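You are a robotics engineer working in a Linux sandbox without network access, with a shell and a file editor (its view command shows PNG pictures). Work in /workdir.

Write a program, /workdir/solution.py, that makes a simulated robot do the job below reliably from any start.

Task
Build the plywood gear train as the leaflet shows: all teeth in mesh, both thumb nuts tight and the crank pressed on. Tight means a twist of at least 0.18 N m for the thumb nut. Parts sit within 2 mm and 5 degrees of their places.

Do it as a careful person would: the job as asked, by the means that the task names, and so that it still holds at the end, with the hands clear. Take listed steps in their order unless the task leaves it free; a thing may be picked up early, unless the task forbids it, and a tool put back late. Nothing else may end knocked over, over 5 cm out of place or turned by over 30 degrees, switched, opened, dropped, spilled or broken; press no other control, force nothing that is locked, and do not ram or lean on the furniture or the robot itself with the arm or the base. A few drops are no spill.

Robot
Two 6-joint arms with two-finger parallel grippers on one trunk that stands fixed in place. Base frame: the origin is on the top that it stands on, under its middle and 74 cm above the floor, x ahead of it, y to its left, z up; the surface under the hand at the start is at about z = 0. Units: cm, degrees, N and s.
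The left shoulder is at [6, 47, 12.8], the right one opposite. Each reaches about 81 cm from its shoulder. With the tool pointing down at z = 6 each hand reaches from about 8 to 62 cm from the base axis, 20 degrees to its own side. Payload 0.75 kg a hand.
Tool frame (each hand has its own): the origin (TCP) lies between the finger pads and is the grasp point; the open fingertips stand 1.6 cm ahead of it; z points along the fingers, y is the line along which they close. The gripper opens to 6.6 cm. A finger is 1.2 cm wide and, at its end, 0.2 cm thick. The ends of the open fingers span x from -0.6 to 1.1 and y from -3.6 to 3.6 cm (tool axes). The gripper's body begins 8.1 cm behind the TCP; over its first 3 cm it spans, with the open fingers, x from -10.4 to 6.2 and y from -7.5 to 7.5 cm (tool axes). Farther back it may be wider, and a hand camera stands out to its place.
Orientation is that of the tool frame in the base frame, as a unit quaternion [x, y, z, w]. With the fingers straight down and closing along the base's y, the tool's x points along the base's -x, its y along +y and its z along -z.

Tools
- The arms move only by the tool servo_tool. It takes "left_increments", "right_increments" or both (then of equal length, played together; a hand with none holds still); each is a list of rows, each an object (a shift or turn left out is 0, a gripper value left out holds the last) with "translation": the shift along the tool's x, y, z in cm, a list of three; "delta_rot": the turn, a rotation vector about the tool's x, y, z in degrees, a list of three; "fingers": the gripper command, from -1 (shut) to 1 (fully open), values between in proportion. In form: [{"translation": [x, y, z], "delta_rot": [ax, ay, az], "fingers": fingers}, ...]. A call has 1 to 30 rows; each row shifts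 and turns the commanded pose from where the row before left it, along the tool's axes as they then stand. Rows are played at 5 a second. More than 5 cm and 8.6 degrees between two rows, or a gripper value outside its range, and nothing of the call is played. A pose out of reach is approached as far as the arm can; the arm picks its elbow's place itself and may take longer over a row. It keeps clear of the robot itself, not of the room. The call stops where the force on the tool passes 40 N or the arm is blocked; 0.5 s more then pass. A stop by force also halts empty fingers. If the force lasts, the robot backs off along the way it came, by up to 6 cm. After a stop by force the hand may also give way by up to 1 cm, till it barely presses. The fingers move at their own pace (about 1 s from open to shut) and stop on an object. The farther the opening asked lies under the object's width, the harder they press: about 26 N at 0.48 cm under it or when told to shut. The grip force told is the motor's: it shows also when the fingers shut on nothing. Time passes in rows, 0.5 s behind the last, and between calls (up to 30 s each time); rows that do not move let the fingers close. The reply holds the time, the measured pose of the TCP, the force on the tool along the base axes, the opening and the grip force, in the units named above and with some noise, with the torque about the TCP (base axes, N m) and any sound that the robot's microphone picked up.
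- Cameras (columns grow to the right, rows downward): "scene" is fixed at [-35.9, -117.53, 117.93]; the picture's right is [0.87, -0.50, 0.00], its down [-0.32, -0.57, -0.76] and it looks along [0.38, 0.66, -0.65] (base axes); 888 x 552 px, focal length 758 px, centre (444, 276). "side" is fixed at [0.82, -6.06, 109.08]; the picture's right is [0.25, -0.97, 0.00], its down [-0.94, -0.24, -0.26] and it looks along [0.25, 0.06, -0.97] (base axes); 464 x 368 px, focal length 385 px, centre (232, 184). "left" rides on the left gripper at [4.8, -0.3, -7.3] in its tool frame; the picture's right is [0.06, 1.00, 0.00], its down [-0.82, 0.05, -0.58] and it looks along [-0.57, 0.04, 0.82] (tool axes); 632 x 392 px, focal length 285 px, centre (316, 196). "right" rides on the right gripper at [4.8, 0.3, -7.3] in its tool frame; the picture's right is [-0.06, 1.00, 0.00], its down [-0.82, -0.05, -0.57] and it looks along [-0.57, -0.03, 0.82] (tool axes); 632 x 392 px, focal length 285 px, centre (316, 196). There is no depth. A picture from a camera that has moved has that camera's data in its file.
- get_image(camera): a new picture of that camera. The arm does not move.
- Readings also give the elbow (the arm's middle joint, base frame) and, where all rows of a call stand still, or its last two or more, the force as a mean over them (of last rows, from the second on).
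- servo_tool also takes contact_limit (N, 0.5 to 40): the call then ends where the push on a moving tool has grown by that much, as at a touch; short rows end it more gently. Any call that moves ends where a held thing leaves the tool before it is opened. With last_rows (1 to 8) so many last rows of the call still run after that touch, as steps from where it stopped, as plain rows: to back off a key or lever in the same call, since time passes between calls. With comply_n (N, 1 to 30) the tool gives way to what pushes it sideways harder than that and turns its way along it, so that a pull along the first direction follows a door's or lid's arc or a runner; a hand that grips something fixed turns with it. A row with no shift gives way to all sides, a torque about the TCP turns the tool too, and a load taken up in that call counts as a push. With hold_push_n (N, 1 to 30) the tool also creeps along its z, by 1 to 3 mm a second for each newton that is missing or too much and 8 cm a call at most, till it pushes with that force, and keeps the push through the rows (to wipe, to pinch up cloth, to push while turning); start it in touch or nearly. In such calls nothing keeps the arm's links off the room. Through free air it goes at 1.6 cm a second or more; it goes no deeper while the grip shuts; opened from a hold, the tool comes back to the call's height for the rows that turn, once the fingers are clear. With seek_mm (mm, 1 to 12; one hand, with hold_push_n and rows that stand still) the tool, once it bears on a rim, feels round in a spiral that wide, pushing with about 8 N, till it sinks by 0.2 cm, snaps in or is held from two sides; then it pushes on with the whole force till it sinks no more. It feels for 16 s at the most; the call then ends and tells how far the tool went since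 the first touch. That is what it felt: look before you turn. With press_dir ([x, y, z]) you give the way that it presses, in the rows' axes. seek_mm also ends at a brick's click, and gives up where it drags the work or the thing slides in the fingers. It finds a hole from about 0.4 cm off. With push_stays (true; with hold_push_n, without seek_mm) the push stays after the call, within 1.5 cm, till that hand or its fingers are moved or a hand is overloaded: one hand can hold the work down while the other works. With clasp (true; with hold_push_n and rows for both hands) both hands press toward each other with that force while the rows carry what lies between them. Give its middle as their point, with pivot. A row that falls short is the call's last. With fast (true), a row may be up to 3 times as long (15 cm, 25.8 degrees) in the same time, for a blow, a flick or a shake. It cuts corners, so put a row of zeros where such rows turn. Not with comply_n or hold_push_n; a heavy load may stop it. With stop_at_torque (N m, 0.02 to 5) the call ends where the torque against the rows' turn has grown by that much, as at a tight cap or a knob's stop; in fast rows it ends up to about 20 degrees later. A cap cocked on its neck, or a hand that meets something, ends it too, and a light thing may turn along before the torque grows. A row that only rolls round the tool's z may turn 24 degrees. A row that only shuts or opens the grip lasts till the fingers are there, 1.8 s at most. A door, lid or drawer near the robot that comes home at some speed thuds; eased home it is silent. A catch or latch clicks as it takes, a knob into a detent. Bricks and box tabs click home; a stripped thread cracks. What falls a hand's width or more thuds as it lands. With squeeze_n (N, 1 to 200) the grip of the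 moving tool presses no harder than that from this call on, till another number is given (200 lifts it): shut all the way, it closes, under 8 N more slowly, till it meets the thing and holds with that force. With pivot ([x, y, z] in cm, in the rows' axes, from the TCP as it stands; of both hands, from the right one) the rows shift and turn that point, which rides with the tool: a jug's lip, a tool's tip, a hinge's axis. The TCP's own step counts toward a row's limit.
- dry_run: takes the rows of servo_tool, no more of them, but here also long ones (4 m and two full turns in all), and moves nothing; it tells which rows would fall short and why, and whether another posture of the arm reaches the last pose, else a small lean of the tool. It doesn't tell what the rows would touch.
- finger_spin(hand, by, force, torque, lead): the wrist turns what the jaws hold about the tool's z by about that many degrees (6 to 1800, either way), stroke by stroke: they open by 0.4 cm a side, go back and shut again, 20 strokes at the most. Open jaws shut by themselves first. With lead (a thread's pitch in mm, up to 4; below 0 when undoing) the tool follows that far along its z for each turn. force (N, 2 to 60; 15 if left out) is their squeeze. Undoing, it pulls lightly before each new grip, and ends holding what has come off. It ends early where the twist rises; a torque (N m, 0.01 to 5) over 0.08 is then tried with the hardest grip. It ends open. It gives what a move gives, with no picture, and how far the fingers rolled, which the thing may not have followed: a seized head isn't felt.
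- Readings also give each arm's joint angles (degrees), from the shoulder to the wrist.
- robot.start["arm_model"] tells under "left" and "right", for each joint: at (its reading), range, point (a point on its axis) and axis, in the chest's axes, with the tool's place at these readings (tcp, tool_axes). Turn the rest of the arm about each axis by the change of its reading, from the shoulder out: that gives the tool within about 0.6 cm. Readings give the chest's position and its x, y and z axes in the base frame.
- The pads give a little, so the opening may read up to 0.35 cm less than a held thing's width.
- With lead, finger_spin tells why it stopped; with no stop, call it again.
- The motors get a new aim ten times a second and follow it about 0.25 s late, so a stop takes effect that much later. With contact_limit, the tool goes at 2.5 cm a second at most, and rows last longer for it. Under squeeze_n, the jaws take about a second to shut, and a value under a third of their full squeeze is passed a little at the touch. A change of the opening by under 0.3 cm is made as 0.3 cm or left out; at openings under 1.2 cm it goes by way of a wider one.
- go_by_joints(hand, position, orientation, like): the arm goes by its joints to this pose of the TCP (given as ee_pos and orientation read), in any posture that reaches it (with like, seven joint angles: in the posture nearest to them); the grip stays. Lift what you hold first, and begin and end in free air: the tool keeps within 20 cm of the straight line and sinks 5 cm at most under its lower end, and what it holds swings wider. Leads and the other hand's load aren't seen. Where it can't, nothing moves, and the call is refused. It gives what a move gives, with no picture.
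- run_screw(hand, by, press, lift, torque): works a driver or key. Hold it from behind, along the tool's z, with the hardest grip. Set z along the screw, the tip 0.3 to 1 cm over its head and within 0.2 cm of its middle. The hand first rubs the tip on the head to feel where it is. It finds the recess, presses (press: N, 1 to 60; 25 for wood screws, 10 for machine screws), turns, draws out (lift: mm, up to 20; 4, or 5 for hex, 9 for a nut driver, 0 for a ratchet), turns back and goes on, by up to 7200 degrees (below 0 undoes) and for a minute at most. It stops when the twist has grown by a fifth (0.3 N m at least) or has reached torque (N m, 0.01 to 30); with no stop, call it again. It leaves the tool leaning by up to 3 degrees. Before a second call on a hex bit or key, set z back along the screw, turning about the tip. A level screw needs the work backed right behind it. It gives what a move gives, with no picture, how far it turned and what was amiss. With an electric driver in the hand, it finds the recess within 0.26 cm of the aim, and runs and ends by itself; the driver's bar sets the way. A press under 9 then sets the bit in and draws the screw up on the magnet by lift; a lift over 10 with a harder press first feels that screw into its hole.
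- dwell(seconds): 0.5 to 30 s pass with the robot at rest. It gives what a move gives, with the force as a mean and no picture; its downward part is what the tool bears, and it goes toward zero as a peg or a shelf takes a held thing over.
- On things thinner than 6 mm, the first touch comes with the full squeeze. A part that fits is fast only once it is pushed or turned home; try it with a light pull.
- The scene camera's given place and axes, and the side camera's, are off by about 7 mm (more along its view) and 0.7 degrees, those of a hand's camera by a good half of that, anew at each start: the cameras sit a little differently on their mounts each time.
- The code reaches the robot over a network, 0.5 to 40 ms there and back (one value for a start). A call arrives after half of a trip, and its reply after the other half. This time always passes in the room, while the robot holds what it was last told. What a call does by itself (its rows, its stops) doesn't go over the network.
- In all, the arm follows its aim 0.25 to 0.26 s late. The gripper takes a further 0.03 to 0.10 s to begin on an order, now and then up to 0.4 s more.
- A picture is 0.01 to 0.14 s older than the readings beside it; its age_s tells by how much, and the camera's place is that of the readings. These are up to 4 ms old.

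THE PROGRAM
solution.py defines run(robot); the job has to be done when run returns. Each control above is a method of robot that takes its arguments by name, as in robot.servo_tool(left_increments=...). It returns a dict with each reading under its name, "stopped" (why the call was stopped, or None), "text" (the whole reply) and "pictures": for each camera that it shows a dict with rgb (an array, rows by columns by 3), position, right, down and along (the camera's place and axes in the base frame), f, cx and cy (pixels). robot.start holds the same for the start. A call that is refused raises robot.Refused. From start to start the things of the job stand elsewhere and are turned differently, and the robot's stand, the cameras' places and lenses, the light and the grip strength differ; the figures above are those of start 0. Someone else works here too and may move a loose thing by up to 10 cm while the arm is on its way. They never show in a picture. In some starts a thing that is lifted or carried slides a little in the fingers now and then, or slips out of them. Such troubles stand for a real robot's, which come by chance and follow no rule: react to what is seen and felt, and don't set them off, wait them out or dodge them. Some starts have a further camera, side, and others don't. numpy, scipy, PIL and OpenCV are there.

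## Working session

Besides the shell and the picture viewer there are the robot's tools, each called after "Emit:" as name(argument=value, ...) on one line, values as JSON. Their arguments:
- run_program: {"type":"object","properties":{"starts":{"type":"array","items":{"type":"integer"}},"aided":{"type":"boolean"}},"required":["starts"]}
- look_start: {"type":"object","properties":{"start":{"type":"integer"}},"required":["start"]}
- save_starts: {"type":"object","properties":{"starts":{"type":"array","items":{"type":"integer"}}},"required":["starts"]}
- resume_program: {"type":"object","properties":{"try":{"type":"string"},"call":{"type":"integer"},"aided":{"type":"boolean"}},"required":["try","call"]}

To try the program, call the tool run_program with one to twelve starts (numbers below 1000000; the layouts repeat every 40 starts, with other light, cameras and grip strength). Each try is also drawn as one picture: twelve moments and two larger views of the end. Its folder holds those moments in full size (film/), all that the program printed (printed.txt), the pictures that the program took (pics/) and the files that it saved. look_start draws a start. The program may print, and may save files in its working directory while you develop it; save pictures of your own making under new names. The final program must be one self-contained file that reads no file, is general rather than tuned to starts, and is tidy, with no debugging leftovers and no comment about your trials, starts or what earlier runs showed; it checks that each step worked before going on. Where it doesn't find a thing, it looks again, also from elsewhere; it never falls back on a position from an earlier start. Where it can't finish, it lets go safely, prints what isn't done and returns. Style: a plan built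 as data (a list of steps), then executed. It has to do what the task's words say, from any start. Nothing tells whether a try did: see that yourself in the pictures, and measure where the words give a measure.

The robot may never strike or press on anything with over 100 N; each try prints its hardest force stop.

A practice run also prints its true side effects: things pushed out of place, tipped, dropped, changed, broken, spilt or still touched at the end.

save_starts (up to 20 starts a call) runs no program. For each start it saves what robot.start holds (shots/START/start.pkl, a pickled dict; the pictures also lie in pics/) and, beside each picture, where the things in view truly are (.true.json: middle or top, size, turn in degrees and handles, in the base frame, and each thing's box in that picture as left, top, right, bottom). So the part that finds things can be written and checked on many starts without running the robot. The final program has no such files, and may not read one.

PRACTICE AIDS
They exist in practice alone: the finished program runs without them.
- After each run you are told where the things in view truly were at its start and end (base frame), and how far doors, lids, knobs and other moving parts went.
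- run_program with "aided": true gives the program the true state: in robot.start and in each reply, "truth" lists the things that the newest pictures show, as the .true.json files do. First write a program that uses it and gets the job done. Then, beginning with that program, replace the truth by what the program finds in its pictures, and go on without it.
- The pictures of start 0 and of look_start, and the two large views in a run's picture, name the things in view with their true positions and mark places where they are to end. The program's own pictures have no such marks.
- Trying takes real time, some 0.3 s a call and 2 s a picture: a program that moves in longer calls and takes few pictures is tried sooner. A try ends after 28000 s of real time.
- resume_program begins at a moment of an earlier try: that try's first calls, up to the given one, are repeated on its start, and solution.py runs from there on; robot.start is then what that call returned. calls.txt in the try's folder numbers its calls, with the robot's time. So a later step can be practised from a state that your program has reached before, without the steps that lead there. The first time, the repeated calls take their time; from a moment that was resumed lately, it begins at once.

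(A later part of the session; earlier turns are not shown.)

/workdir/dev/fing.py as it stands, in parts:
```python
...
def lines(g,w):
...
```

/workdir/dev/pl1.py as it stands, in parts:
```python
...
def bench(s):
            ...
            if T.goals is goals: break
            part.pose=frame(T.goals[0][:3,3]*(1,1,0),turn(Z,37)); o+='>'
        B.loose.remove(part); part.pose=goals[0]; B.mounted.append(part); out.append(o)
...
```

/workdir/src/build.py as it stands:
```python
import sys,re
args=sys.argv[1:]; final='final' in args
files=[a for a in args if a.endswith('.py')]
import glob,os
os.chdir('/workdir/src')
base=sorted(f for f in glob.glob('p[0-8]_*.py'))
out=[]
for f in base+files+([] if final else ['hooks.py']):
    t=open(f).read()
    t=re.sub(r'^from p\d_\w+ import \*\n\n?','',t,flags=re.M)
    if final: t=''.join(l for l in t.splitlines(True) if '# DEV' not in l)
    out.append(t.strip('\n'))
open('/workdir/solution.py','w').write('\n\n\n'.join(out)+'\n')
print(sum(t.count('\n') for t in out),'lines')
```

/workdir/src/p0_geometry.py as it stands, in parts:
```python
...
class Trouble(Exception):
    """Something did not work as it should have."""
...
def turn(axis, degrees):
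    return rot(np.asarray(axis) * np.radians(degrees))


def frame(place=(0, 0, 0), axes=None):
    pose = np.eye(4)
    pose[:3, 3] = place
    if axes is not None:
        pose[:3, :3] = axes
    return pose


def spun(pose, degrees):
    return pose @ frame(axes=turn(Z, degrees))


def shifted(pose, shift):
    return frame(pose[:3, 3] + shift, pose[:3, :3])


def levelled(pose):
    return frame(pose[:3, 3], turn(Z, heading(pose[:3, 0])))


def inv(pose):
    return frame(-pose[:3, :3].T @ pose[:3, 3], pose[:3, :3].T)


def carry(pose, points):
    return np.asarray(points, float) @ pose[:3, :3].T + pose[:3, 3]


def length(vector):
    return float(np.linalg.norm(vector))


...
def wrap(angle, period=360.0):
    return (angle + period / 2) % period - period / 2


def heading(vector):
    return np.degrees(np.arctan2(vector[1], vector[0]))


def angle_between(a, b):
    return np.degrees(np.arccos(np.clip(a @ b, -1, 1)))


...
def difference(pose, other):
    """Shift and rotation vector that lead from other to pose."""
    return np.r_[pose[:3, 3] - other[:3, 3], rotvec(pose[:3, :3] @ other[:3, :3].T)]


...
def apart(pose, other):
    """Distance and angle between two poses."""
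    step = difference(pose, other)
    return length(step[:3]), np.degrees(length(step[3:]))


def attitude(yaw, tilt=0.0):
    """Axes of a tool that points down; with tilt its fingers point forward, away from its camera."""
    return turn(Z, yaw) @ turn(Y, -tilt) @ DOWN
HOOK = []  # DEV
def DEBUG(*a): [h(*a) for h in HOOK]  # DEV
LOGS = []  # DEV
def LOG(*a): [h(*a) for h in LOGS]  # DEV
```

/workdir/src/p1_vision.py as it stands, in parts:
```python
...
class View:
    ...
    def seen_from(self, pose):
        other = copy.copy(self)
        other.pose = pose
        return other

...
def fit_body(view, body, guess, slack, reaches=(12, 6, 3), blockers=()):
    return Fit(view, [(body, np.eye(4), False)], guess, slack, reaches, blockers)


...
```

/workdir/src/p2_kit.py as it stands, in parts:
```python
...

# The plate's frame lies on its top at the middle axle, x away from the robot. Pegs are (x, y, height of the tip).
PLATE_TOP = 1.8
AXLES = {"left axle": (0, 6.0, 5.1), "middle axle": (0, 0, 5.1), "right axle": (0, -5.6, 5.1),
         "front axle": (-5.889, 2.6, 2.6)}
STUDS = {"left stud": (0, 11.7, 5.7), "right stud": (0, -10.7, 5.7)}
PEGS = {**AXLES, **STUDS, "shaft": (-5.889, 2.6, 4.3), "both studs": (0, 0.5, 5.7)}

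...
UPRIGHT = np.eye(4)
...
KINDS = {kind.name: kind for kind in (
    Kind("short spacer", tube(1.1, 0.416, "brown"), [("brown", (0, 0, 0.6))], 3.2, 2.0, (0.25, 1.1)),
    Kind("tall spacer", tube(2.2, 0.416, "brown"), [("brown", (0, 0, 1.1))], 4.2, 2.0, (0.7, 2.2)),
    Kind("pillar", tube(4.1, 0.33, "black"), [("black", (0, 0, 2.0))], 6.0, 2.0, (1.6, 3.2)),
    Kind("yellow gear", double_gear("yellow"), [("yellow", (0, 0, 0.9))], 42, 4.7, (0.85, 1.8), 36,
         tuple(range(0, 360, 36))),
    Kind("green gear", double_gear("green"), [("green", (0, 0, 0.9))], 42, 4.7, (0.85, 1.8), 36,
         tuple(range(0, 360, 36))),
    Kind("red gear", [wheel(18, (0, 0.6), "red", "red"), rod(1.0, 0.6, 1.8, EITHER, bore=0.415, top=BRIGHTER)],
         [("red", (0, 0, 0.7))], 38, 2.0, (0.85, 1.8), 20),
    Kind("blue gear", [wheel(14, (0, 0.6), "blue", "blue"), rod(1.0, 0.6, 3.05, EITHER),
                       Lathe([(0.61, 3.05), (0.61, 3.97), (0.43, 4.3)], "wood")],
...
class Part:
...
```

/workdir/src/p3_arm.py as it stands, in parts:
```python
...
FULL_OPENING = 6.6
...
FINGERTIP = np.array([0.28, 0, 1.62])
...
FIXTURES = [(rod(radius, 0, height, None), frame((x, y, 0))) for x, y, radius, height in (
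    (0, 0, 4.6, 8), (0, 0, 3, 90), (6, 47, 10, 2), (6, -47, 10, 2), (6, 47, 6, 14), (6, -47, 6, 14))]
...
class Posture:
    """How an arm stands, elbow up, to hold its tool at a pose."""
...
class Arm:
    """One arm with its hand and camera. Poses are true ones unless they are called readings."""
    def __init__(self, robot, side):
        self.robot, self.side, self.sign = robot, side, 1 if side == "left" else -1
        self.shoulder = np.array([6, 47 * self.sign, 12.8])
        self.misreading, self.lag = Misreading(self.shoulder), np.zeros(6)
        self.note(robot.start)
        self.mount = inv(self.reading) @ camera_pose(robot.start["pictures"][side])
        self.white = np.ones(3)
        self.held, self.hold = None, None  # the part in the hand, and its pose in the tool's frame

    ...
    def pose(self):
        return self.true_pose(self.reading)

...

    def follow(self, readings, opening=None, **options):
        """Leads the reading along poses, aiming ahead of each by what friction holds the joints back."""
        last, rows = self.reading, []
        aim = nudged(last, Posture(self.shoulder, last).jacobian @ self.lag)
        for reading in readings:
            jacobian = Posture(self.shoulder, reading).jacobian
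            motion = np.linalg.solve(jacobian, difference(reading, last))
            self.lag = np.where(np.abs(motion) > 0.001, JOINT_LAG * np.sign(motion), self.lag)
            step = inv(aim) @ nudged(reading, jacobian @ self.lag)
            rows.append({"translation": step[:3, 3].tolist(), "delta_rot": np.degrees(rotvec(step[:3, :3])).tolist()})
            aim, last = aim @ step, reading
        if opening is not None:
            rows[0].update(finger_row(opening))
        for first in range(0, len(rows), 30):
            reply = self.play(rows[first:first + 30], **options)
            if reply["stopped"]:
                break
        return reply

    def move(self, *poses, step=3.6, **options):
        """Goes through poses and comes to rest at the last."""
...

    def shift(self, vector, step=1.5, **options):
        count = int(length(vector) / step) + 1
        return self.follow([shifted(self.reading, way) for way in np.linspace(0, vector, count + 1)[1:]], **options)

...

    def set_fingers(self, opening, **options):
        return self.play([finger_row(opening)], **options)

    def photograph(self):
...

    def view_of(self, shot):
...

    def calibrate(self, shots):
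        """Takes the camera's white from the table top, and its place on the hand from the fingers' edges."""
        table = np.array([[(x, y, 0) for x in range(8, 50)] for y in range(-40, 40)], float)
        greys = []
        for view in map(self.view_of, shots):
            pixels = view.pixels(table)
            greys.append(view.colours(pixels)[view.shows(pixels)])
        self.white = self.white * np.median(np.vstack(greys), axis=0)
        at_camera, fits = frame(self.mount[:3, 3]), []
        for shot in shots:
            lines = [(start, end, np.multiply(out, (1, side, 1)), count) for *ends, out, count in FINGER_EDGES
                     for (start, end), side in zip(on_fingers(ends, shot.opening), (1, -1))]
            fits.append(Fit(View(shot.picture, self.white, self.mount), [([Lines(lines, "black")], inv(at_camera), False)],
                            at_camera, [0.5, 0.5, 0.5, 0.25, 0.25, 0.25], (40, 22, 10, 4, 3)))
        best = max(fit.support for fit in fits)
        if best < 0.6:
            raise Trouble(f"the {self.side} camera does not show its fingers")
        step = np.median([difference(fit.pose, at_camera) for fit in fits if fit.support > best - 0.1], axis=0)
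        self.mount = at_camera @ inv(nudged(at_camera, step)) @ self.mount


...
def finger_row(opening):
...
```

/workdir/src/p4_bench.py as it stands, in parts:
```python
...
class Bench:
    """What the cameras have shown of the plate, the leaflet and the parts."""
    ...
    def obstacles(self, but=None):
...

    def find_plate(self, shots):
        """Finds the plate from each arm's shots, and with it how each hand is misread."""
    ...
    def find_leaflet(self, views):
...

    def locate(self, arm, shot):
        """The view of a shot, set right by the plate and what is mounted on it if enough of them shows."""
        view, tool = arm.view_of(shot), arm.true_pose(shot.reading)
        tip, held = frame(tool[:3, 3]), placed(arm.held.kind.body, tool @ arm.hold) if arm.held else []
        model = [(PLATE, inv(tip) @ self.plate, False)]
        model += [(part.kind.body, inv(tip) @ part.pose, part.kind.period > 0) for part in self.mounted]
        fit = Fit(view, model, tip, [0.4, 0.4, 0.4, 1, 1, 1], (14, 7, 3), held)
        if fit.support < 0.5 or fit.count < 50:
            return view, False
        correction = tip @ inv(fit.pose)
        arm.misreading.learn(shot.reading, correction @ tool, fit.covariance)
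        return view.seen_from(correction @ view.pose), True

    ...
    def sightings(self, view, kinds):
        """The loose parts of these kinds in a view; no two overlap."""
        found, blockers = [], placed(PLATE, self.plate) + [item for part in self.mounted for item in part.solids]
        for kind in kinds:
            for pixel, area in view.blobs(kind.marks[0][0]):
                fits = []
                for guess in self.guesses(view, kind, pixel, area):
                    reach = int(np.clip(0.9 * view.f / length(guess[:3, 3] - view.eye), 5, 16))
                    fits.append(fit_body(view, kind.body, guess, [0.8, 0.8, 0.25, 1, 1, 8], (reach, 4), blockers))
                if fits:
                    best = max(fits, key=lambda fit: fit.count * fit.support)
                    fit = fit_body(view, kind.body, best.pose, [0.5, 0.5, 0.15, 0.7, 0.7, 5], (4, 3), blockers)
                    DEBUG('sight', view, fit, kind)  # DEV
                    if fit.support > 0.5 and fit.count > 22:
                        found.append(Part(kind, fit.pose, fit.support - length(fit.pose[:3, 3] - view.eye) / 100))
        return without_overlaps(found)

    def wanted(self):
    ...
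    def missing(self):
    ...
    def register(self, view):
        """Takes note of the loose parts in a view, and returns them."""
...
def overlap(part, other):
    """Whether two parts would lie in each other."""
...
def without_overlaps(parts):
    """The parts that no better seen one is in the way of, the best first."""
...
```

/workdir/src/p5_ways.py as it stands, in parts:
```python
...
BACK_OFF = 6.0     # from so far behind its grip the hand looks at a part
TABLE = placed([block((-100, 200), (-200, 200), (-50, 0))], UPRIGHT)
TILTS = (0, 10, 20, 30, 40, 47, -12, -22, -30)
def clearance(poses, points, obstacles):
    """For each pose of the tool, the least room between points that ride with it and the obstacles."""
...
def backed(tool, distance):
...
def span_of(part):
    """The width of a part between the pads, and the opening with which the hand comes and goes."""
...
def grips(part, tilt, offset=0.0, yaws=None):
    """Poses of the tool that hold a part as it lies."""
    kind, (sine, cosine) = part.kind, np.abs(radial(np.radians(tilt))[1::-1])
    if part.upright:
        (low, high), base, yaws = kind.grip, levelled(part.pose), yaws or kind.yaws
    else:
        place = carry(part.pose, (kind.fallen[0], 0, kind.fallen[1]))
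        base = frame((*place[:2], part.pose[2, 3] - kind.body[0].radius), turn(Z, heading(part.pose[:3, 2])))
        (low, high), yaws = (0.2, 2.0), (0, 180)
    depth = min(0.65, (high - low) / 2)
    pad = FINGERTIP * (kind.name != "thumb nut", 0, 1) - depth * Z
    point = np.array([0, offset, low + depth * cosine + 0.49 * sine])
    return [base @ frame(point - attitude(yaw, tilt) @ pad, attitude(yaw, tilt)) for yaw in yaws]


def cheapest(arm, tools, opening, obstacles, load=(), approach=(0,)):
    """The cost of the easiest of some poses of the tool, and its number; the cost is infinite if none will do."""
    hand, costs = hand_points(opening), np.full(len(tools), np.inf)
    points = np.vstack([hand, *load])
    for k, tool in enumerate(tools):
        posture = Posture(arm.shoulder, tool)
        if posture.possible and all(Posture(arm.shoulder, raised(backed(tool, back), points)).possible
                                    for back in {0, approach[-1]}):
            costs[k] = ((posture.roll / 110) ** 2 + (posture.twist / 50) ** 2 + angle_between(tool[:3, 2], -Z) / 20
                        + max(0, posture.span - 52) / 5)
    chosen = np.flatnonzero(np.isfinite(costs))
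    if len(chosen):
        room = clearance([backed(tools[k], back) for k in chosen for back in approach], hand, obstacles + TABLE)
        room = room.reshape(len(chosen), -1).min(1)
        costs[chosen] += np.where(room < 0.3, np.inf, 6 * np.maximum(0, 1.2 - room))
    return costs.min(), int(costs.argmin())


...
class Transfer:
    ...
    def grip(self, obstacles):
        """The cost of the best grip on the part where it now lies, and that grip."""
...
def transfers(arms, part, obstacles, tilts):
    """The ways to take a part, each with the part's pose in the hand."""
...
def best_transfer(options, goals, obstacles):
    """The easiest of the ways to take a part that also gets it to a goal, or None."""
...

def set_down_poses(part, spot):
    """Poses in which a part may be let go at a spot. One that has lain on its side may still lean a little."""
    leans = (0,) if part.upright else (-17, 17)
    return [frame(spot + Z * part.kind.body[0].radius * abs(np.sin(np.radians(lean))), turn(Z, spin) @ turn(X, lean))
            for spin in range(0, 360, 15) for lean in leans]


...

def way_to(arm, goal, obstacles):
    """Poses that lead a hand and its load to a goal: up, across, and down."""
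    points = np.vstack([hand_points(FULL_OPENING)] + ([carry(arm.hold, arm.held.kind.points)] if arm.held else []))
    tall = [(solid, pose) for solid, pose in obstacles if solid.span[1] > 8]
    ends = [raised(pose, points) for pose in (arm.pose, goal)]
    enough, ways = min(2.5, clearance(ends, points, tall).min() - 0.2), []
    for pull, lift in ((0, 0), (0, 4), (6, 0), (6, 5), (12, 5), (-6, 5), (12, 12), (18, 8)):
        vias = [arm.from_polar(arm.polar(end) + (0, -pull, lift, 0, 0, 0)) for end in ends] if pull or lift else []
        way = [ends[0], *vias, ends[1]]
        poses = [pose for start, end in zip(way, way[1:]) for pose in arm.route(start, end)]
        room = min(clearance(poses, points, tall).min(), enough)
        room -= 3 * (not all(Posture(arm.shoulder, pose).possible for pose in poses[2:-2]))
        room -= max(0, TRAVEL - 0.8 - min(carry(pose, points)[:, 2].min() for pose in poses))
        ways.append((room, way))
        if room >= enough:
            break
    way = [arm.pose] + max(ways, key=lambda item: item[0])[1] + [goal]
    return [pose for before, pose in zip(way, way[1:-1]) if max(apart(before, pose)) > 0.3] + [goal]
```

```bash
cd /workdir && sed -i 's/6.0, 2.0, (1.6, 3.2))/6.0, 2.0, (2.95, 4.1))/' src/p2_kit.py && cd dev && cat > pl2.py <<'EOF'
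from pl1 import *
for s in range(40):
    arms=[Arm(R,h) for h in('left','right')]; B=bench(s)
    part=[p for p in B.loose if p.kind.name=='crank'][0]; B.loose=[part]
    o=[f'{t.arm.side[0]}{t.tilt}:{angle_between(h[:3,2],-Z):.0f}' for t,h in transfers(arms,part,B.obstacles(part),TILTS) if angle_between(h[:3,2],-Z)<75]
    a=min(arms,key=lambda a:length(a.shoulder-part.pose[:3,3])); d=part.pose[:3,3]-a.shoulder
    print(s,part.pose[:2,3].round(),f'r={length(d[:2]):.0f} knob dir rel {wrap(heading(part.pose[:3,2])-heading(d)):.0f}',' '.join(o))
EOF
python pl2.py
```

```text
0 [ 47. -30.] r=45 knob dir rel -131 r20:70 r30:60 r40:50 r47:43
1 [45. -8.] r=55 knob dir rel -19 
2 [ 50. -18.] r=52 knob dir rel -132 r20:70 r30:60 r40:50 r47:43 r-22:68 r-30:60
3 [ 21. -12.] r=38 knob dir rel -75 
4 [14. -5.] r=42 knob dir rel -11 l20:70 l30:60 l-22:68 l-30:60 r-22:68
5 [ 28. -28.] r=29 knob dir rel 22 r-22:68 r-30:60
6 [ 11. -10.] r=37 knob dir rel 82 
7 [ 13. -25.] r=23 knob dir rel -132 r20:70 r30:60 r40:50 r47:43
8 [34. -9.] r=47 knob dir rel 147 r20:70 r30:60 r40:50 r-30:60
9 [ 39. -29.] r=38 knob dir rel 156 r20:70 r-22:68
10 [  7. -24.] r=23 knob dir rel -17 l47:43 r-22:68 r-30:60
11 [ 29. -30.] r=29 knob dir rel -118 r20:70 r30:60
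12 [ 18. -27.] r=24 knob dir rel 176 r20:70
13 [ 20. -24.] r=27 knob dir rel -101 r20:70 r30:60 r47:43
14 [ 34. -34.] r=31 knob dir rel -130 r20:70 r30:60
15 [ 19. -25.] r=25 knob dir rel 110 r20:70 r30:60
16 [ 25. -22.] r=32 knob dir rel 18 r-22:68 r-30:60
17 [ 27. -26.] r=30 knob dir rel -60 r40:50 r47:43 r-22:68 r-30:60
18 [ 28. -46.] r=22 knob dir rel 178 
19 [ 10. -33.] r=15 knob dir rel 29 r-22:68 r-30:60
20 [ 21. -22.] r=29 knob dir rel 10 r-22:68 r-30:60
21 [  0. -22.] r=25 knob dir rel 164 r20:70
22 [  8. -11.] r=36 knob dir rel 41 
23 [13.  5.] r=42 knob dir rel -52 
24 [ 14. -20.] r=28 knob dir rel 57 r-22:68 r-30:60
25 [ 43. -13.] r=50 knob dir rel 165 r20:70 r30:60
26 [ 37. -27.] r=37 knob dir rel 2 r-22:68 r-30:60
27 [ 51. -18.] r=53 knob dir rel 38 
28 [ 13. -16.] r=32 knob dir rel -137 r20:70 r30:60 r40:50 r-30:60
29 [ 25. -14.] r=38 knob dir rel 160 r20:70
30 [ 13. -34.] r=15 knob dir rel -106 r20:70 r30:60 r40:50
31 [ 45. -38.] r=40 knob dir rel 99 r20:70 r30:60
32 [ 33. -29.] r=33 knob dir rel -53 r40:50 r47:43 r-22:68 r-30:60
33 [ 45. -39.] r=40 knob dir rel -19 
34 [ 48. -22.] r=49 knob dir rel 73 r20:70 r30:60 r40:50 r-22:68 r-30:60
35 [ 23. -36.] r=20 knob dir rel -127 r20:70 r30:60 r40:50 r47:43
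36 [ 12. -14.] r=33 knob dir rel -141 r20:70 r30:60 r-22:68 r-30:60
37 [ 51. -24.] r=51 knob dir rel 56 
38 [ 11. -19.] r=28 knob dir rel 127 r20:70 r30:60 r40:50 r47:43
39 [ 45. -16.] r=50 knob dir rel 57 
```

```bash
cd /workdir && python - <<'EOF'
p='src/p5_ways.py'; t=open(p).read()
a=t.index('def set_down_poses'); b=t.index('def way_to')
t=t[:a]+'''def standing_poses(part, spot):
    """Poses in which a part may be let go to stand at a spot. One that has lain on its side may still lean."""
    leans = (0,) if part.upright else (-19, 19)
    return [frame(spot + Z * part.kind.body[0].radius * abs(np.sin(np.radians(lean))), turn(Z, spin) @ turn(X, lean))
            for spin in range(0, 360, 15) for lean in leans]


def free_spots(part, goal, arms, obstacles):
    """Free places on the table, those first that suit the arm nearest to the part and the one nearest to its goal."""
    spots = np.array([(x, y, 0) for x in range(8, 58, 3) for y in range(-42, 43, 3)], float)
    spots = spots[clearance(list(map(frame, spots)), [0.1 * Z], obstacles) > part.kind.radius + 2.5]
    users = [min(arms, key=lambda arm: length(arm.shoulder - pose[:3, 3])) for pose in (part.pose, goal)]
    return sorted(spots, key=lambda spot: length(spot - goal[:3, 3]) / 8 + sum(
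        max(0, abs(length(spot - arm.shoulder) - 40) - 8) ** 2 / 8 for arm in users))


def plan_transfer(arms, part, goals, tilts, obstacles):
    """The next transfer of a part: to a goal, or to a free spot from which it gets there more easily. Or None."""
    def onward(pose, targets, allowed):
        return best_transfer(transfers(arms, Part(part.kind, pose), obstacles, allowed), targets, obstacles)

    direct = best_transfer(transfers(arms, part, obstacles, tilts), goals, obstacles) if part.upright else None
    if direct and direct.cost < 5 or part.kind.name == "bridge":
        return direct
    options, spots = list(transfers(arms, part, obstacles, TILTS)), free_spots(part, goals[0], arms, obstacles)
    plans = [(direct.cost - 4, direct)] if direct else []
    steep = [(transfer, hold) for transfer, hold in options if angle_between(hold[:3, 2], -Z) < 68]
    for spot in spots[:60:1 if part.upright else 3]:
        first = best_transfer(steep, standing_poses(part, spot), obstacles)
        second = first and onward(frame(spot, goals[0][:3, :3]), goals, tilts)
        if second:
            plans.append((first.cost + second.cost, first))
        if len(plans) > 3:
            break
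    # Where a fallen part cannot be stood up as it lies, it is first laid somewhere else.
    for spot, spin in product(spots[:80:4], range(0, 360, 45)) if not plans and not part.upright else ():
        lying = frame(spot + Z * part.kind.body[0].radius, turn(Z, spin) @ part.pose[:3, :3])
        second = onward(lying, standing_poses(part, spot), (40, -30))
        first = second and best_transfer(options, [lying], obstacles)
        if first:
            plans.append((first.cost + 2 * second.cost, first))
        if len(plans) > 5:
            break
    return min(plans, key=lambda plan: plan[0])[1] if plans else None


'''+t[b:]
t=t.replace('(-50, 0))], UPRIGHT)','(-50, -0.1))], UPRIGHT)')
open(p,'w').write(t)
p='dev/pl1.py'; t=open(p).read()
t=t.replace("part.pose=frame(T.goals[0][:3,3]*(1,1,0),turn(Z,37)); o+='>'","part.pose=frame(T.goals[0][:3,3]*(1,1,0),turn(Z,37)) if len(T.goals)>1 else T.goals[0]; o+='>'")
open(p,'w').write(t)
EOF
cd dev && python pl1.py $(seq 0 39) | cut -c1-230
```

```text
0 sho:l20(4) tal:l0(0)>r0(0) yel:r10(1) blu:l10(1) gre:l20(3) red:r0(0) pil:l10(1) pil:r10(2) bri:l20(4) thu:r0(1)>l0(0) thu:r0(0) cra:r40(6)>r0(3) 8s
1 sho:l0(1) tal:l10(1) yel:l0(0) blu:l0(0) gre:l0(0) red:r10(1) pil:r0(0)>l0(0) pil:r10(2) bri:l0(1) thu:r0(0)>l0(0) thu:r-12(1)>r0(0) cra:r10(3)>l40(6)>l0(3) 8s
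2 sho:l10(3) tal:l20(3) yel:l20(4) blu:l0(0) gre:l10(1) red:r0(0) pil:l20(2) pil:r10(1) bri:l10(2) thu:r0(0)>l0(0) thu:r0(0) cra:r40(6)>l0(3) 4s
3 sho:l20(3) tal:l20(4) yel:l0(0) blu:l0(0) gre:l10(1) red:r0(0) pil:r0(0)>l0(0) pil:r10(2) bri:r10(2) thu:r0(0)>l0(0) thu:r0(0) cra:r10(5)>r40(6)>l0(3) 8s
4 sho:l0(2) tal:l0(0) yel:l0(0) blu:l0(0) gre:l0(0) red:r10(2) pil:l20(2) pil:r10(2) bri:l0(1) thu:r0(0)>l0(0) thu:r0(0) cra:l30(9)>l0(3) 4s
5 sho:l10(3) tal:l10(2) yel:l0(0) blu:l0(0) gre:l0(0) red:r0(0) pil:r0(0)>l0(0) pil:r10(1) bri:r0(1) thu:r0(0)>l0(0) thu:r0(0) cra:r-30(6)>l0(3) 7s
6 sho:l0(1) tal:r10(1) yel:l0(0) blu:l0(0) gre:l0(0) red:r0(1) pil:r0(1)>l0(0) pil:r0(3) bri:l0(2) thu:l0(0) thu:r0(0) cra:r0(1)>l40(6)>l0(3) 7s
7 sho:l10(2) tal:l0(0) yel:l0(0) blu:l0(0) gre:l0(0) red:r10(2) pil:l20(2) pil:r10(1) bri:l0(0) thu:r0(0)>l0(0) thu:r-12(1)>r0(0) cra:r40(8)>l0(3) 4s
8 sho:l0(1) tal:l0(0) yel:l0(0) blu:l0(0) gre:l0(0) red:r10(2) pil:l0(0) pil:r10(1) bri:l10(3) thu:r0(0)>l0(0) thu:r0(1) cra:r40(7)>l0(3) 4s
9 sho:r0(2) tal:l20(3) yel:l0(0) blu:l0(0) gre:l10(1) red:r0(0) pil:r10(2) pil:r10(1) bri:r10(1) thu:r0(0)>l0(0) thu:r0(0) cra:r0(1)>r40(6)>r0(3) 6s
10 sho:l20(4) tal:l0(0)>r0(0) yel:l10(1) blu:l10(1) gre:l20(3) red:r0(0) pil:l10(2) pil:r10(2) bri:r0(1) thu:r0(0)>l0(0) thu:r0(0) cra:r-30(6)>r0(3) 7s
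11 sho:l0(2) tal:l10(2) yel:l0(0) blu:l0(0) gre:l0(1) red:r0(1) pil:r10(1)>l0(0) pil:r10(1) bri:r20(4) thu:l-12(2)>l0(0) thu:r0(0) cra:r30(10)>l0(3) 7s
12 sho:l20(4) tal:r0(0) yel:l0(1) blu:l0(1) gre:l20(2) red:r0(0) pil:r20(3) pil:r10(2) bri:l20(3) thu:l0(1) thu:r0(0) cra:r0(0)>r40(6)>r0(3) 4s
13 sho:l10(3) tal:l0(0)>r0(0) yel:l0(1) blu:l0(1) gre:l10(2) red:r0(0) pil:r20(3) pil:r10(2) bri:r20(5) thu:r0(0)>l0(0) thu:r0(0) cra:r40(6)>r0(3) 7s
14 sho:l0(2) tal:l10(2) yel:l0(0) blu:l0(0) gre:l0(1) red:r0(1) pil:r0(0)>l0(0) pil:r10(1) bri:r10(3) thu:l0(0) thu:r0(0) cra:r30(10)>l0(3) 7s
15 sho:l0(1) tal:l0(0) yel:l0(0) blu:l0(0) gre:l0(0) red:r10(2) pil:l0(0) pil:r10(1) bri:l10(2) thu:r0(0)>l0(0) thu:r0(0) cra:r30(10)>l0(3) 5s
16 sho:l0(3) tal:r-12(3) yel:l0(0) blu:l0(0) gre:l0(0) red:r0(1) pil:l0(0) pil:r10(1) bri:r20(3) thu:r10(1)>l0(0) thu:r0(0) cra:r0(1)>r40(7)>l0(3) 7s
17 sho:l0(1) tal:l0(1) yel:l0(0) blu:l0(0) gre:l0(0) red:r0(1) pil:l0(0) pil:r10(1) bri:l20(4) thu:r0(0)>l0(0) thu:r0(0) cra:r-30(6)>l0(3) 4s
18 sho:r0(1) tal:r0(0) yel:l20(2) blu:l20(3) gre:l0(0)>r0(0) red:r0(0) pil:r10(1) pil:r10(1) bri:r0(1) thu:r0(1) thu:r0(0) cra:r0(0)>r40(6)>r0(3) 6s
19 sho:l0(1) tal:l10(1) yel:l0(0) blu:l0(0) gre:l0(0) red:r0(1) pil:l10(1) pil:r10(2) bri:l20(4) thu:r0(0)>l0(0) thu:r0(0) cra:r-30(5)>l0(3) 4s
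20 sho:l20(4) tal:l0(0)>r0(0) yel:l0(1) blu:l10(1) gre:l20(2) red:r0(0) pil:r20(3) pil:r10(1) bri:r0(2) thu:r0(2)>l0(0) thu:r0(0) cra:r-30(5)>r0(3) 7s
21 sho:l0(2) tal:r0(1) yel:l0(0) blu:l0(0) gre:l0(0) red:r0(1) pil:r0(0)>l0(0) pil:r10(1) bri:l10(3) thu:r0(0)>l0(0) thu:r0(0) cra:r0(0)>r-30(6)>l0(3) 9s
22 sho:l10(3) tal:l0(0)>r0(0) yel:l0(0) blu:r0(0) gre:l10(2) red:r0(0) pil:r20(2) pil:r10(2) bri:r0(2) thu:r0(0)>l0(0) thu:r0(0) cra:r0(2)>r40(6)>r0(3) 8s
23 sho:l10(3) tal:l10(1) yel:l0(0) blu:l0(0) gre:l0(0) red:r0(1) pil:r0(0)>l0(0) pil:r10(2) bri:l20(4) thu:r0(0)>l0(0) thu:r0(0) cra:r0(1)>r-30(6)>l0(2) 9s
24 sho:r0(1) tal:r-12(5) yel:l10(1) blu:l10(2) gre:l20(3) red:r0(0) pil:r10(1) pil:r10(2) bri:r0(1) thu:r0(1) thu:r0(0) cra:r-30(7)>r0(3) 6s
25 sho:l0(2) tal:l10(2) yel:l0(0) blu:l0(0) gre:l0(1) red:r0(0) pil:r0(0)>l0(0) pil:r10(1) bri:l10(2) thu:r0(0)>l0(0) thu:r0(0) cra:r30(7)>r0(3) 6s
26 sho:l10(3) tal:l20(3) yel:l0(0) blu:l0(0) gre:l10(2) red:r0(0) pil:r0(0)>l0(0) pil:r10(2) bri:r20(4) thu:r20(2)>l0(0) thu:r0(0) cra:r-30(6)>l0(3) 7s
27 sho:l0(1) tal:l10(1) yel:l0(0) blu:l0(0) gre:l0(0) red:r0(1) pil:r0(0)>l0(0) pil:r10(2) bri:l20(3) thu:r0(0)>l0(0) thu:r0(0) cra:r0(1)>l40(6)>l0(3) 8s
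28 sho:r0(1) tal:l0(0)>r0(0) yel:l0(1) blu:l0(1) gre:l20(2) red:r0(0) pil:r20(3) pil:r10(1) bri:r20(4) thu:l0(1) thu:r0(0) cra:r40(7)>r0(3) 6s
29 sho:l0(1) tal:l0(1) yel:l0(0) blu:l0(0) gre:l0(0) red:r0(0) pil:r0(0)>l0(0) pil:r10(1) bri:l10(3) thu:r0(0)>l0(0) thu:r0(0) cra:r0(0)>r40(6)>l0(3) 9s
30 sho:l20(4) tal:l0(0)>r0(0) yel:l0(1) blu:l0(1) gre:l20(2) red:r0(0) pil:r20(3) pil:r10(2) bri:r20(4) thu:r0(0)>l0(0) thu:r0(0) cra:r40(8)>r0(3) 8s
31 sho:l20(4) tal:l0(0)>r0(0) yel:l0(1) blu:l10(1) gre:l20(2) red:r0(0) pil:r20(3) pil:r10(2) bri:r0(1) thu:r0(0)>l0(0) thu:r0(0) cra:r30(8)>r0(3) 10s
32 sho:l20(3) tal:l-12(4) yel:l0(0) blu:l0(0) gre:l0(1) red:r0(0) pil:l0(0) pil:r10(1) bri:r0(1) thu:r0(0)>l0(0) thu:r0(0) cra:r-30(6)>l0(3) 6s
33 sho:l20(5) tal:l0(0)>r0(0) yel:r0(0) blu:r10(1) gre:l0(0)>r0(0) red:r0(0) pil:l0(1) pil:r0(2) bri:r0(1) thu:r0(0)>l0(1) thu:r0(0) cra:r0(0)>r-30(6)>r0(3) 11s
34 sho:l0(2) tal:l20(3) yel:l0(0) blu:l0(0) gre:l0(1) red:r0(0) pil:r10(2)>l0(0) pil:r10(2) bri:r0(1) thu:r0(0)>l0(0) thu:r0(0) cra:r40(9)>l0(3) 9s
35 sho:l20(4) tal:r20(3) yel:l10(1) blu:l10(1) gre:l20(3) red:r0(0) pil:r20(2) pil:r10(1) bri:r0(1) thu:r0(0)>l0(0) thu:r-12(1)>r0(0) cra:r40(7)>r0(3) 8s
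36 sho:l10(3) tal:l0(0)>r0(0) yel:l0(0) blu:l0(1) gre:l10(2) red:r0(0) pil:r10(2) pil:r10(2) bri:r0(1) thu:l0(0) thu:r0(0) cra:r-30(7)>r0(3) 8s
37 sho:l20(3) tal:r0(0) yel:l0(1) blu:l0(1) gre:l20(2) red:r0(0) pil:r20(3) pil:r10(1) bri:r20(3) thu:r0(0)>l0(0) thu:r0(0) cra:r0(0)>l40(7)>r0(3) 7s
38 sho:l0(1) tal:l0(3) yel:l0(0) blu:l0(0) gre:l0(0) red:r0(0) pil:r0(0)>l0(0) pil:r10(1) bri:l10(2) thu:l0(0) thu:r0(0) cra:r40(12)>l0(3) 9s
39 sho:l0(1) tal:l0(0) yel:l0(0) blu:l0(0) gre:l0(0) red:r0(0) pil:r-12(2)>l-12(2) pil:r10(1) bri:l0(1) thu:r10(2)>l0(0) thu:r0(0) cra:r0(0)>l30(7)>l0(3) 11s
```

```bash
cd /workdir && python - <<'EOF'
p='src/p3_arm.py'; t=open(p).read()
t=t.replace('''    def follow(self, readings, opening=None, **options):
        """Leads the reading along poses, aiming ahead of each by what friction holds the joints back."""
        last, rows = self.reading, []
''','''    def follow(self, readings, opening=None, touching=False, **options):
        """Leads the reading along poses, aiming ahead of each by what friction holds the joints back.

        A hand that is touching something goes on from where it was last led, not from where it has got to."""
        last, rows = self.led if touching else self.reading, []
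''')
t=t.replace('''        if opening is not None:
            rows[0].update(finger_row(opening))
''','''        self.led = last
        if opening is not None:
            rows[0].update(finger_row(opening))
''')
t=t.replace('''            if reply["stopped"]:
                break
        return reply
''','''            if reply["stopped"] and not options:
                raise Trouble(f"the {self.side} arm was stopped: {reply['stopped']}")
        return reply
''')
a=t.index('    def shift('); b=t.index('    def set_fingers')
t=t[:a]+'''    def shift(self, vector, step=1.0, touching=False, **options):
        start, count = self.led if touching else self.reading, int(length(vector) / step) + 1
        return self.follow([shifted(start, way) for way in np.linspace(0, vector, count + 1)[1:]],
                           touching=touching, **options)

    def error(self, pose, points):
        """How far points that ride with the tool lie from where a pose would put them; height counts little."""
        return np.linalg.norm((carry(pose, points) - carry(self.pose, points)) * (1, 1, 0.3), axis=1).max()

    def settle(self, pose, points, near, tries=8):
        """Corrects the hand's pose till the points lie near their places."""
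        for _ in range(tries):
            LOG('  settle', round(self.error(pose, points), 3), difference(self.pose, pose) * [1, 1, 1, 57, 57, 57])  # DEV
            if self.error(pose, points) < near:
                break
            self.move(pose)

'''+t[b:]
t=t.replace('''        self.mount = inv(self.reading)''','''        self.led = self.reading
        self.mount = inv(self.reading)''')
t=t.replace('''    def calibrate(self''','''    def refit_hold(self, shot):
        """Sees how the part lies in the hand. Returns whether it is there."""
        view = self.view_of(shot).seen_from(self.mount)
        fit = fit_body(view, self.held.kind.body, self.hold, [0.3, 0.08, 0.25, 1, 3, 3], (16, 8, 4, 3))
        DEBUG("hold", view, fit, None)  # DEV
        LOG('  hold', fit.count, round(fit.support, 2), difference(fit.pose, self.hold) * [1, 1, 1, 57, 57, 57], np.sqrt(np.diag(fit.covariance)) * [1, 1, 1, 57, 57, 57])  # DEV
        if fit.support > 0.5:
            self.hold = fit.pose
        return fit.support > 0.5

    def calibrate(self''')
open(p,'w').write(t)

p='src/p4_bench.py'; t=open(p).read()
t=t.replace('''        if fit.support < 0.5 or fit.count < 50:
            return view, False
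        correction = tip @ inv(fit.pose)
''','''        DEBUG("locate", view, fit, None)  # DEV
        if fit.support < 0.5 or fit.count < 50:
            return view, False
        LOG('  locate', fit.count, round(fit.support, 2), difference(tip, fit.pose) * [1, 1, 1, 57, 57, 57], np.sqrt(np.diag(fit.covariance)) * [1, 1, 1, 57, 57, 57], np.degrees(fit.spins[fit.spins != 0]))  # DEV
        for part, spin in zip(self.mounted, fit.spins[1:]):
            part.pose = spun(part.pose, np.degrees(spin))
        correction = tip @ inv(fit.pose)
''')
t=t.replace('''                    if fit.support > 0.5 and fit.count > 22:
                        found.append(Part(kind, fit.pose, fit.support - length(fit.pose[:3, 3] - view.eye) / 100))
        return without_overlaps(found)
''','''                    if fit.support > 0.55 and fit.count > 22:
                        found.append(Part(kind, fit.pose, fit.support - length(fit.pose[:3, 3] - view.eye) / 100))
        kept = without_overlaps(found)
        for part in kept:
            rivals = [other.trust for other in found if other.kind is not part.kind and overlap(part, other)]
            part.trust -= 1.5 * max(0, max(rivals, default=-1) + 0.2 - part.trust)
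        return kept

    def refit(self, view, part):
        """Looks for a loose part close to where it is thought to lie. Returns whether it is there."""
        kind, blockers = part.kind, self.obstacles(but=part)[len(FIXTURES):]
        blockers = [(solid, pose) for solid, pose in blockers if length(pose[:3, 3] - part.pose[:3, 3]) < 15]
        spins = (0,) if kind.period in (0, 360) else np.arange(0, kind.period, 6)
        fits = [fit_body(view, kind.body, spun(part.pose, spin), [0.8, 0.8, 0.3, 1, 1, 5], (20, 10, 4), blockers)
                for spin in wrap(np.array(spins), kind.period or 360)]
        best = max(fits, key=lambda fit: fit.count * fit.support)
        fit = fit_body(view, kind.body, best.pose, [0.4, 0.4, 0.3, 1, 1, 4], (5, 3), blockers)
        DEBUG("refit", view, fit, kind)  # DEV
        LOG('  refit', fit.count, round(fit.support, 2), difference(fit.pose, part.pose) * [1, 1, 1, 57, 57, 57], fit.pose[:3, 3])  # DEV
        if fit.support > 0.6 and fit.count > 30:
            part.pose = fit.pose
        return part.pose is fit.pose
''')
open(p,'w').write(t)
p='src/p5_ways.py'; t=open(p).read()
t=t.replace("+ max(0, posture.span - 52) / 5)","+ max(0, posture.span - 52) / 5 + apart(tool, arm.reading)[1] / 150)")
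open(p,'w').write(t)
EOF
cat > src/p6_job.py <<'EOF'
from p5_ways import *

# ---------------------------------------------------------------- the job


@dataclass
class Step:
    """Puts a part on a peg, its underside at a height above the plate."""
    part: str
    peg: str
    seat: float = 0.0
    tilts: tuple = (0, 10, 20, -12)  # of the hand that mounts it
    spin: float = None               # the way it faces on the plate, if that is given
    mesh: tuple = None               # its teeth, the gear that they engage, and that gear's teeth
    fasten: str = None

    def __str__(self):
        return f"{self.part} on the {self.peg}"


PLAN = [
    Step("short spacer", "middle axle"),
    Step("tall spacer", "right axle"),
    Step("yellow gear", "left axle"),
    Step("blue gear", "front axle", mesh=(14, "yellow gear", 20)),
    Step("green gear", "middle axle", 1.1, mesh=(20, "yellow gear", 10)),
    Step("red gear", "right axle", 2.2, mesh=(18, "green gear", 10)),
    Step("pillar", "left stud"),
    Step("pillar", "right stud"),
    Step("bridge", "both studs", 4.1, tilts=(0, 10, 20, 30), spin=0),
    Step("thumb nut", "left stud", 4.7, tilts=(0,), fasten="screw"),
    Step("thumb nut", "right stud", 4.7, tilts=(0,), fasten="screw"),
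    Step("crank", "shaft", 3.05, tilts=(0,), spin=-90, fasten="press"),
]

# Where the left hand looks from, as x, y, yaw and tilt; the right hand mirrors it.
LOOKOUTS = [(28, 48, -85, 0), (29, 35, -85, 0), (28, 22, -80, 0), (24, 9, -80, 0), (12, 24, 0, -12)]
MORE_LOOKOUTS = [(44, 42, 0, 8), (44, 22, 0, 8), (32, 16, 0, 0), (20, 12, 0, 0), (14, 6, -80, 0), (4, 22, -70, 0),
                 (24, 40, 0, -12)]
PARKING = (28, 47, 0, 0)


class Job:
    def __init__(self, robot):
        self.robot, self.bench = robot, Bench()
        self.arms = [Arm(robot, side) for side in ("left", "right")]
        self.out = list(self.arms)  # the arms that are not parked

    # ------------------------------------------------------------ getting about

    def station(self, arm, stop, height):
        x, y, yaw, tilt = stop
        return frame((x, y * arm.sign, height), attitude(yaw * arm.sign, tilt))

    def park(self, arm):
        arm.move(*way_to(arm, self.station(arm, PARKING, 22), self.bench.obstacles()))
        self.out.remove(arm)

    def travel(self, arm, goal, **options):
        for other in [other for other in self.out if other is not arm]:
            self.park(other)
        self.out = [arm]
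        arm.move(*way_to(arm, goal, self.bench.obstacles()), **options)

    def look(self, arm):
        """The view from where a hand stands. The hand learns from it where it is and how it holds its part."""
        shot = arm.photograph()
        if arm.held and not arm.refit_hold(shot):
            raise Trouble(f"the {arm.held.kind.name} is not in the hand as it should be")
        return self.bench.locate(arm, shot)[0]

    # ------------------------------------------------------------ finding things

    def tour(self, arm, stops):
        for stop in stops:
            self.travel(arm, self.station(arm, stop, 26), opening=FULL_OPENING)
            yield arm.photograph()

    def survey(self):
        bench, shots = self.bench, {}
        for arm in self.arms[::-1]:
            shots[arm] = list(self.tour(arm, LOOKOUTS))
            arm.calibrate(shots[arm])
        bench.find_plate(shots)
        if bench.plate is None:
            for arm in self.arms:
                shots[arm] += self.tour(arm, MORE_LOOKOUTS[2:5])
            bench.find_plate(shots)
        if bench.plate is None:
            raise Trouble("the plate was not found")
        views = [bench.locate(arm, shot)[0] for arm in self.arms for shot in shots[arm]]
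        bench.find_leaflet(views)
        for view in views:
            bench.register(view)
        self.search(MORE_LOOKOUTS)
        LOG('survey', bench.plate[:2, 3], [(p.kind.name, p.pose[:3, 3].round(1).tolist(), round(float(p.trust), 2)) for p in bench.loose])  # DEV

    def search(self, stops):
        """Looks from one place after another for as long as a part is missing."""
        for arm in sorted(self.arms, key=lambda arm: arm not in self.out):
            for stop in stops:
                if not self.bench.missing():
                    return
                LOG('search', [k.name for k in self.bench.missing()])  # DEV
                self.travel(arm, self.station(arm, stop, 26), opening=FULL_OPENING)
                self.bench.register(self.look(arm))

    def lose(self, arm, part):
        """Forgets where a part lay and looks for it, first from above that place."""
        bench = self.bench
        bench.loose = [other for other in bench.loose if other is not part]
        for other in bench.loose:
            other.trust = min(other.trust, 0.4)
        above = shifted(arm.pose, Z * (22 - arm.pose[2, 3]))
        if Posture(arm.shoulder, above).possible:
            self.travel(arm, above, opening=FULL_OPENING)
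        bench.register(self.look(arm))
        self.search(LOOKOUTS + MORE_LOOKOUTS)

    # ------------------------------------------------------------ taking and setting down

    def take(self, transfer):
        """Takes a part up, unless it no longer lies as was planned for."""
        arm, part, bench = transfer.arm, transfer.part, self.bench
        width, opening = span_of(part)
        planned = part.pose
        self.travel(arm, backed(transfer.grip(bench.obstacles(part))[1], BACK_OFF), opening=opening)
        for back in (BACK_OFF, 0):
            if not bench.refit(self.look(arm), part):
                arm.move(backed(arm.pose, BACK_OFF - back))
                self.lose(arm, part)
                return False
            cost, tool = transfer.grip(bench.obstacles(part))
            if not np.isfinite(cost) or apart(planned, part.pose)[0] > 2:
                arm.move(backed(arm.pose, BACK_OFF - back))
                return False
            if back:
                arm.move(backed(tool, 4), tool, step=1.5)
        arm.settle(tool, [FINGERTIP], 0.08)
        arm.set_fingers(0)
        LOG('  closed', arm.opening, width)  # DEV
        if abs(arm.opening - width + 0.15) > 0.5:
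            arm.set_fingers(opening)
            arm.move(backed(arm.pose, BACK_OFF))
            raise Trouble(f"the hand did not get hold of the {part.kind.name}")
        hold = inv(arm.pose) @ (levelled(part.pose) if part.upright else part.pose)
        arm.held, arm.hold = part, shifted(hold, -Y * (hold[1, 3] if part.upright else 0))
        bench.loose.remove(part)
        arm.shift(2 * Z)
        return True

    def let_go(self, arm):
        part = arm.held
        arm.set_fingers(min(arm.opening + 1.5, FULL_OPENING))
        part.pose, arm.held = arm.pose @ arm.hold, None
        arm.shift(np.zeros(3))
        return part

    def choose(self, arm, goals):
        """The goal to which a hand brings its part most easily."""
        cost, k = cheapest(arm, [goal @ inv(arm.hold) for goal in goals], min(arm.opening + 1.5, FULL_OPENING),
                           self.bench.obstacles(), [carry(arm.hold, arm.held.kind.points)])
        if not np.isfinite(cost):
            raise Trouble(f"the {arm.side} hand cannot get there with the {arm.held.kind.name}")
        return goals[k]

    def set_down(self, arm, goals):
        goal = self.choose(arm, goals)
        self.travel(arm, shifted(goal, 2.5 * Z) @ inv(arm.hold))
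        self.look(arm)
        lowest = carry(goal, arm.held.kind.points)[:, 2].min()
        arm.move(shifted(goal, -Z * (lowest + 0.05)) @ inv(arm.hold), step=0.8)
        part = self.let_go(arm)
        if part.upright:
            part.pose = levelled(shifted(part.pose, -Z * part.pose[2, 3]))
        self.bench.loose.append(part)
        arm.move(backed(arm.pose, BACK_OFF), step=2)

    # ------------------------------------------------------------ mounting

    def goals(self, step):
        """The poses in which a step's part may end."""
        seat = self.bench.plate @ frame((*PEGS[step.peg][:2], step.seat))
        if step.spin is not None:
            return [spun(seat, step.spin)]
        if not step.mesh:
            return [spun(seat, spin) for spin in range(0, 360, 12)]
        teeth, name, other_teeth = step.mesh
        other = inv(seat) @ next(part.pose for part in self.bench.mounted if part.kind.name == name)
        towards = heading(other[:3, 3])
        phase = (towards + 180 - heading(other[:3, 0])) * other_teeth / 360
        return [spun(seat, towards + (k + phase - 0.5) * 360 / teeth) for k in range(teeth)]

    def aim(self, arm, step, height):
        """The pose of the tool that holds its part at a height over the plate, in line with the nearest goal."""
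        held = arm.pose @ arm.hold
        goal = min(self.goals(step), key=lambda goal: apart(goal, held)[1])
        if not arm.held.kind.period:
            goal = spun(goal, heading(inv(goal)[:3, :3] @ held[:3, 0]))
        return shifted(goal, Z * (height - step.seat)) @ inv(arm.hold)

    def height(self, arm):
        """Of the held part's underside over the plate."""
        return (arm.pose @ arm.hold)[2, 3] - PLATE_TOP

    def thread(self, arm, step):
        """Gets the held part onto the tip of its peg."""
        tip = PEGS[step.peg][2]
        for attempt in range(4):
            self.look(arm)
            arm.settle(self.aim(arm, step, tip + 0.35), carry(arm.hold, arm.held.kind.points), 0.06)
            arm.shift(-Z * (self.height(arm) - tip + 1.0), step=0.4)
            LOG('  thread', round(self.height(arm) - tip, 2), arm.force)  # DEV
            if self.height(arm) < tip - 0.55:
                return
            arm.shift(1.4 * Z, touching=True)
        raise Trouble(f"the {step.part} does not go onto the {step.peg}")

    def lower(self, arm, step):
        """Lowers the held part along its peg to its seat."""
        for attempt in range(5):
            if step.mesh:
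                arm.move(self.aim(arm, step, step.seat + 1.0), step=0.8)
                self.look(arm)
                arm.settle(self.aim(arm, step, step.seat + 1.0), carry(arm.hold, arm.held.kind.points), 0.06, 4)
            arm.move(self.aim(arm, step, step.seat - 0.15), step=0.6)
            LOG('  lower', round(self.height(arm) - step.seat, 2), arm.force)  # DEV
            if self.height(arm) < step.seat + 0.3:
                return
            arm.shift(Z * 1.1, touching=True)
        raise Trouble(f"the {step.part} does not go down")

    def mount(self, arm, step):
        goal, tip = self.choose(arm, self.goals(step)), PEGS[step.peg][2]
        self.travel(arm, shifted(goal, Z * (tip + 2.2 - step.seat)) @ inv(arm.hold))
        self.look(arm)
        arm.move(self.aim(arm, step, tip + 0.5), step=0.8)
        self.thread(arm, step)
        self.lower(arm, step)
        part = self.let_go(arm)
        part.pose = min(self.goals(step), key=lambda goal: apart(goal, part.pose)[1])
        self.bench.mounted.append(part)
        arm.shift(Z * (tip + 1 - step.seat), step=1.5)
        self.look(arm)

    def perform(self, step):
        bench, kind = self.bench, KINDS[step.part]
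        for _ in range(8):
            goals = self.goals(step)
            plans = [plan_transfer(self.arms, part, goals, step.tilts, bench.obstacles(part))
                     for part in sorted([part for part in bench.loose if part.kind is kind],
                                        key=lambda part: -part.pose[1, 3])[:1]]
            if not any(plans):
                raise Trouble(f"no way was found to bring the {step.part}")
            transfer = plans[0]
            LOG('transfer', step, transfer.arm.side, transfer.tilt, round(transfer.cost, 1), transfer.goals is goals)  # DEV
            if not self.take(transfer):
                continue
            if transfer.goals is goals:
                return self.mount(transfer.arm, step)
            self.set_down(transfer.arm, transfer.goals)
        raise Trouble(f"the {step.part} could not be brought")


def run(robot):
    job = Job(robot)
    try:
        job.survey()
        for step in PLAN[:9]:
            job.perform(step)
    except Trouble as trouble:
        print("Not done:", trouble)
EOF
cat > src/hooks.py <<'EOF'
# DEV hooks
import pickle as _pickle, time as _time, traceback as _tb
_plain_run = run
class _Logged:
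    def __init__(s, robot):
        s.r, s.start, s.Refused, s.log = robot, robot.start, robot.Refused, [('start', {}, _strip(robot.start))]
        s.t, s.ov, s.lines = 0, {}, []
    def __getattr__(s, name):
        def call(**kw):
            try: reply = getattr(s.r, name)(**kw)
            except s.r.Refused as e:
                s.log.append((name, kw, {'refused': str(e)})); LOG('REFUSED', name, e); raise
            s.log.append((name, kw, _strip(reply))); s.t = reply.get('time_s', s.t)
            if reply.get('stopped'): LOG('STOPPED', name, reply['stopped'])
            return reply
        return call
def _strip(reply):
    return {k: ({c: {a: b for a, b in p.items() if a != 'rgb'} for c, p in v.items()} if k == 'pictures' else v) for k, v in reply.items()}
def _log(*a):
    _ROBOT.lines.append(f'[{len(_ROBOT.log) - 1} {_ROBOT.t:.0f}s] ' + ' '.join(str(x) for x in a))
def _mark(tag, view, fit, kind):
    if tag not in ('sight', 'plate0') and hasattr(fit, 'debug'):
        _ROBOT.ov.setdefault(len(_ROBOT.log) - 1, []).append((tag, np.float32(fit.debug[0]), fit.debug[1]))
def run(robot):
    global _ROBOT
    np.set_printoptions(precision=2, suppress=True, linewidth=200)
    _ROBOT = _Logged(robot); LOGS[:] = [_log]; HOOK[:] = [_mark]
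    try: _plain_run(_ROBOT)
    except Exception: LOG(_tb.format_exc()); print(_tb.format_exc()[-400:])
    finally:
        LOG('END cpu', round(_time.process_time()))
        _pickle.dump(_ROBOT.log, open('log.pkl', 'wb')); _pickle.dump(_ROBOT.ov, open('ov.pkl', 'wb'))
        open('dbg.txt', 'w').write('\n'.join(_ROBOT.lines) + '\n')
EOF
python src/build.py && python -c "import solution"
```

```text
1478 lines
```

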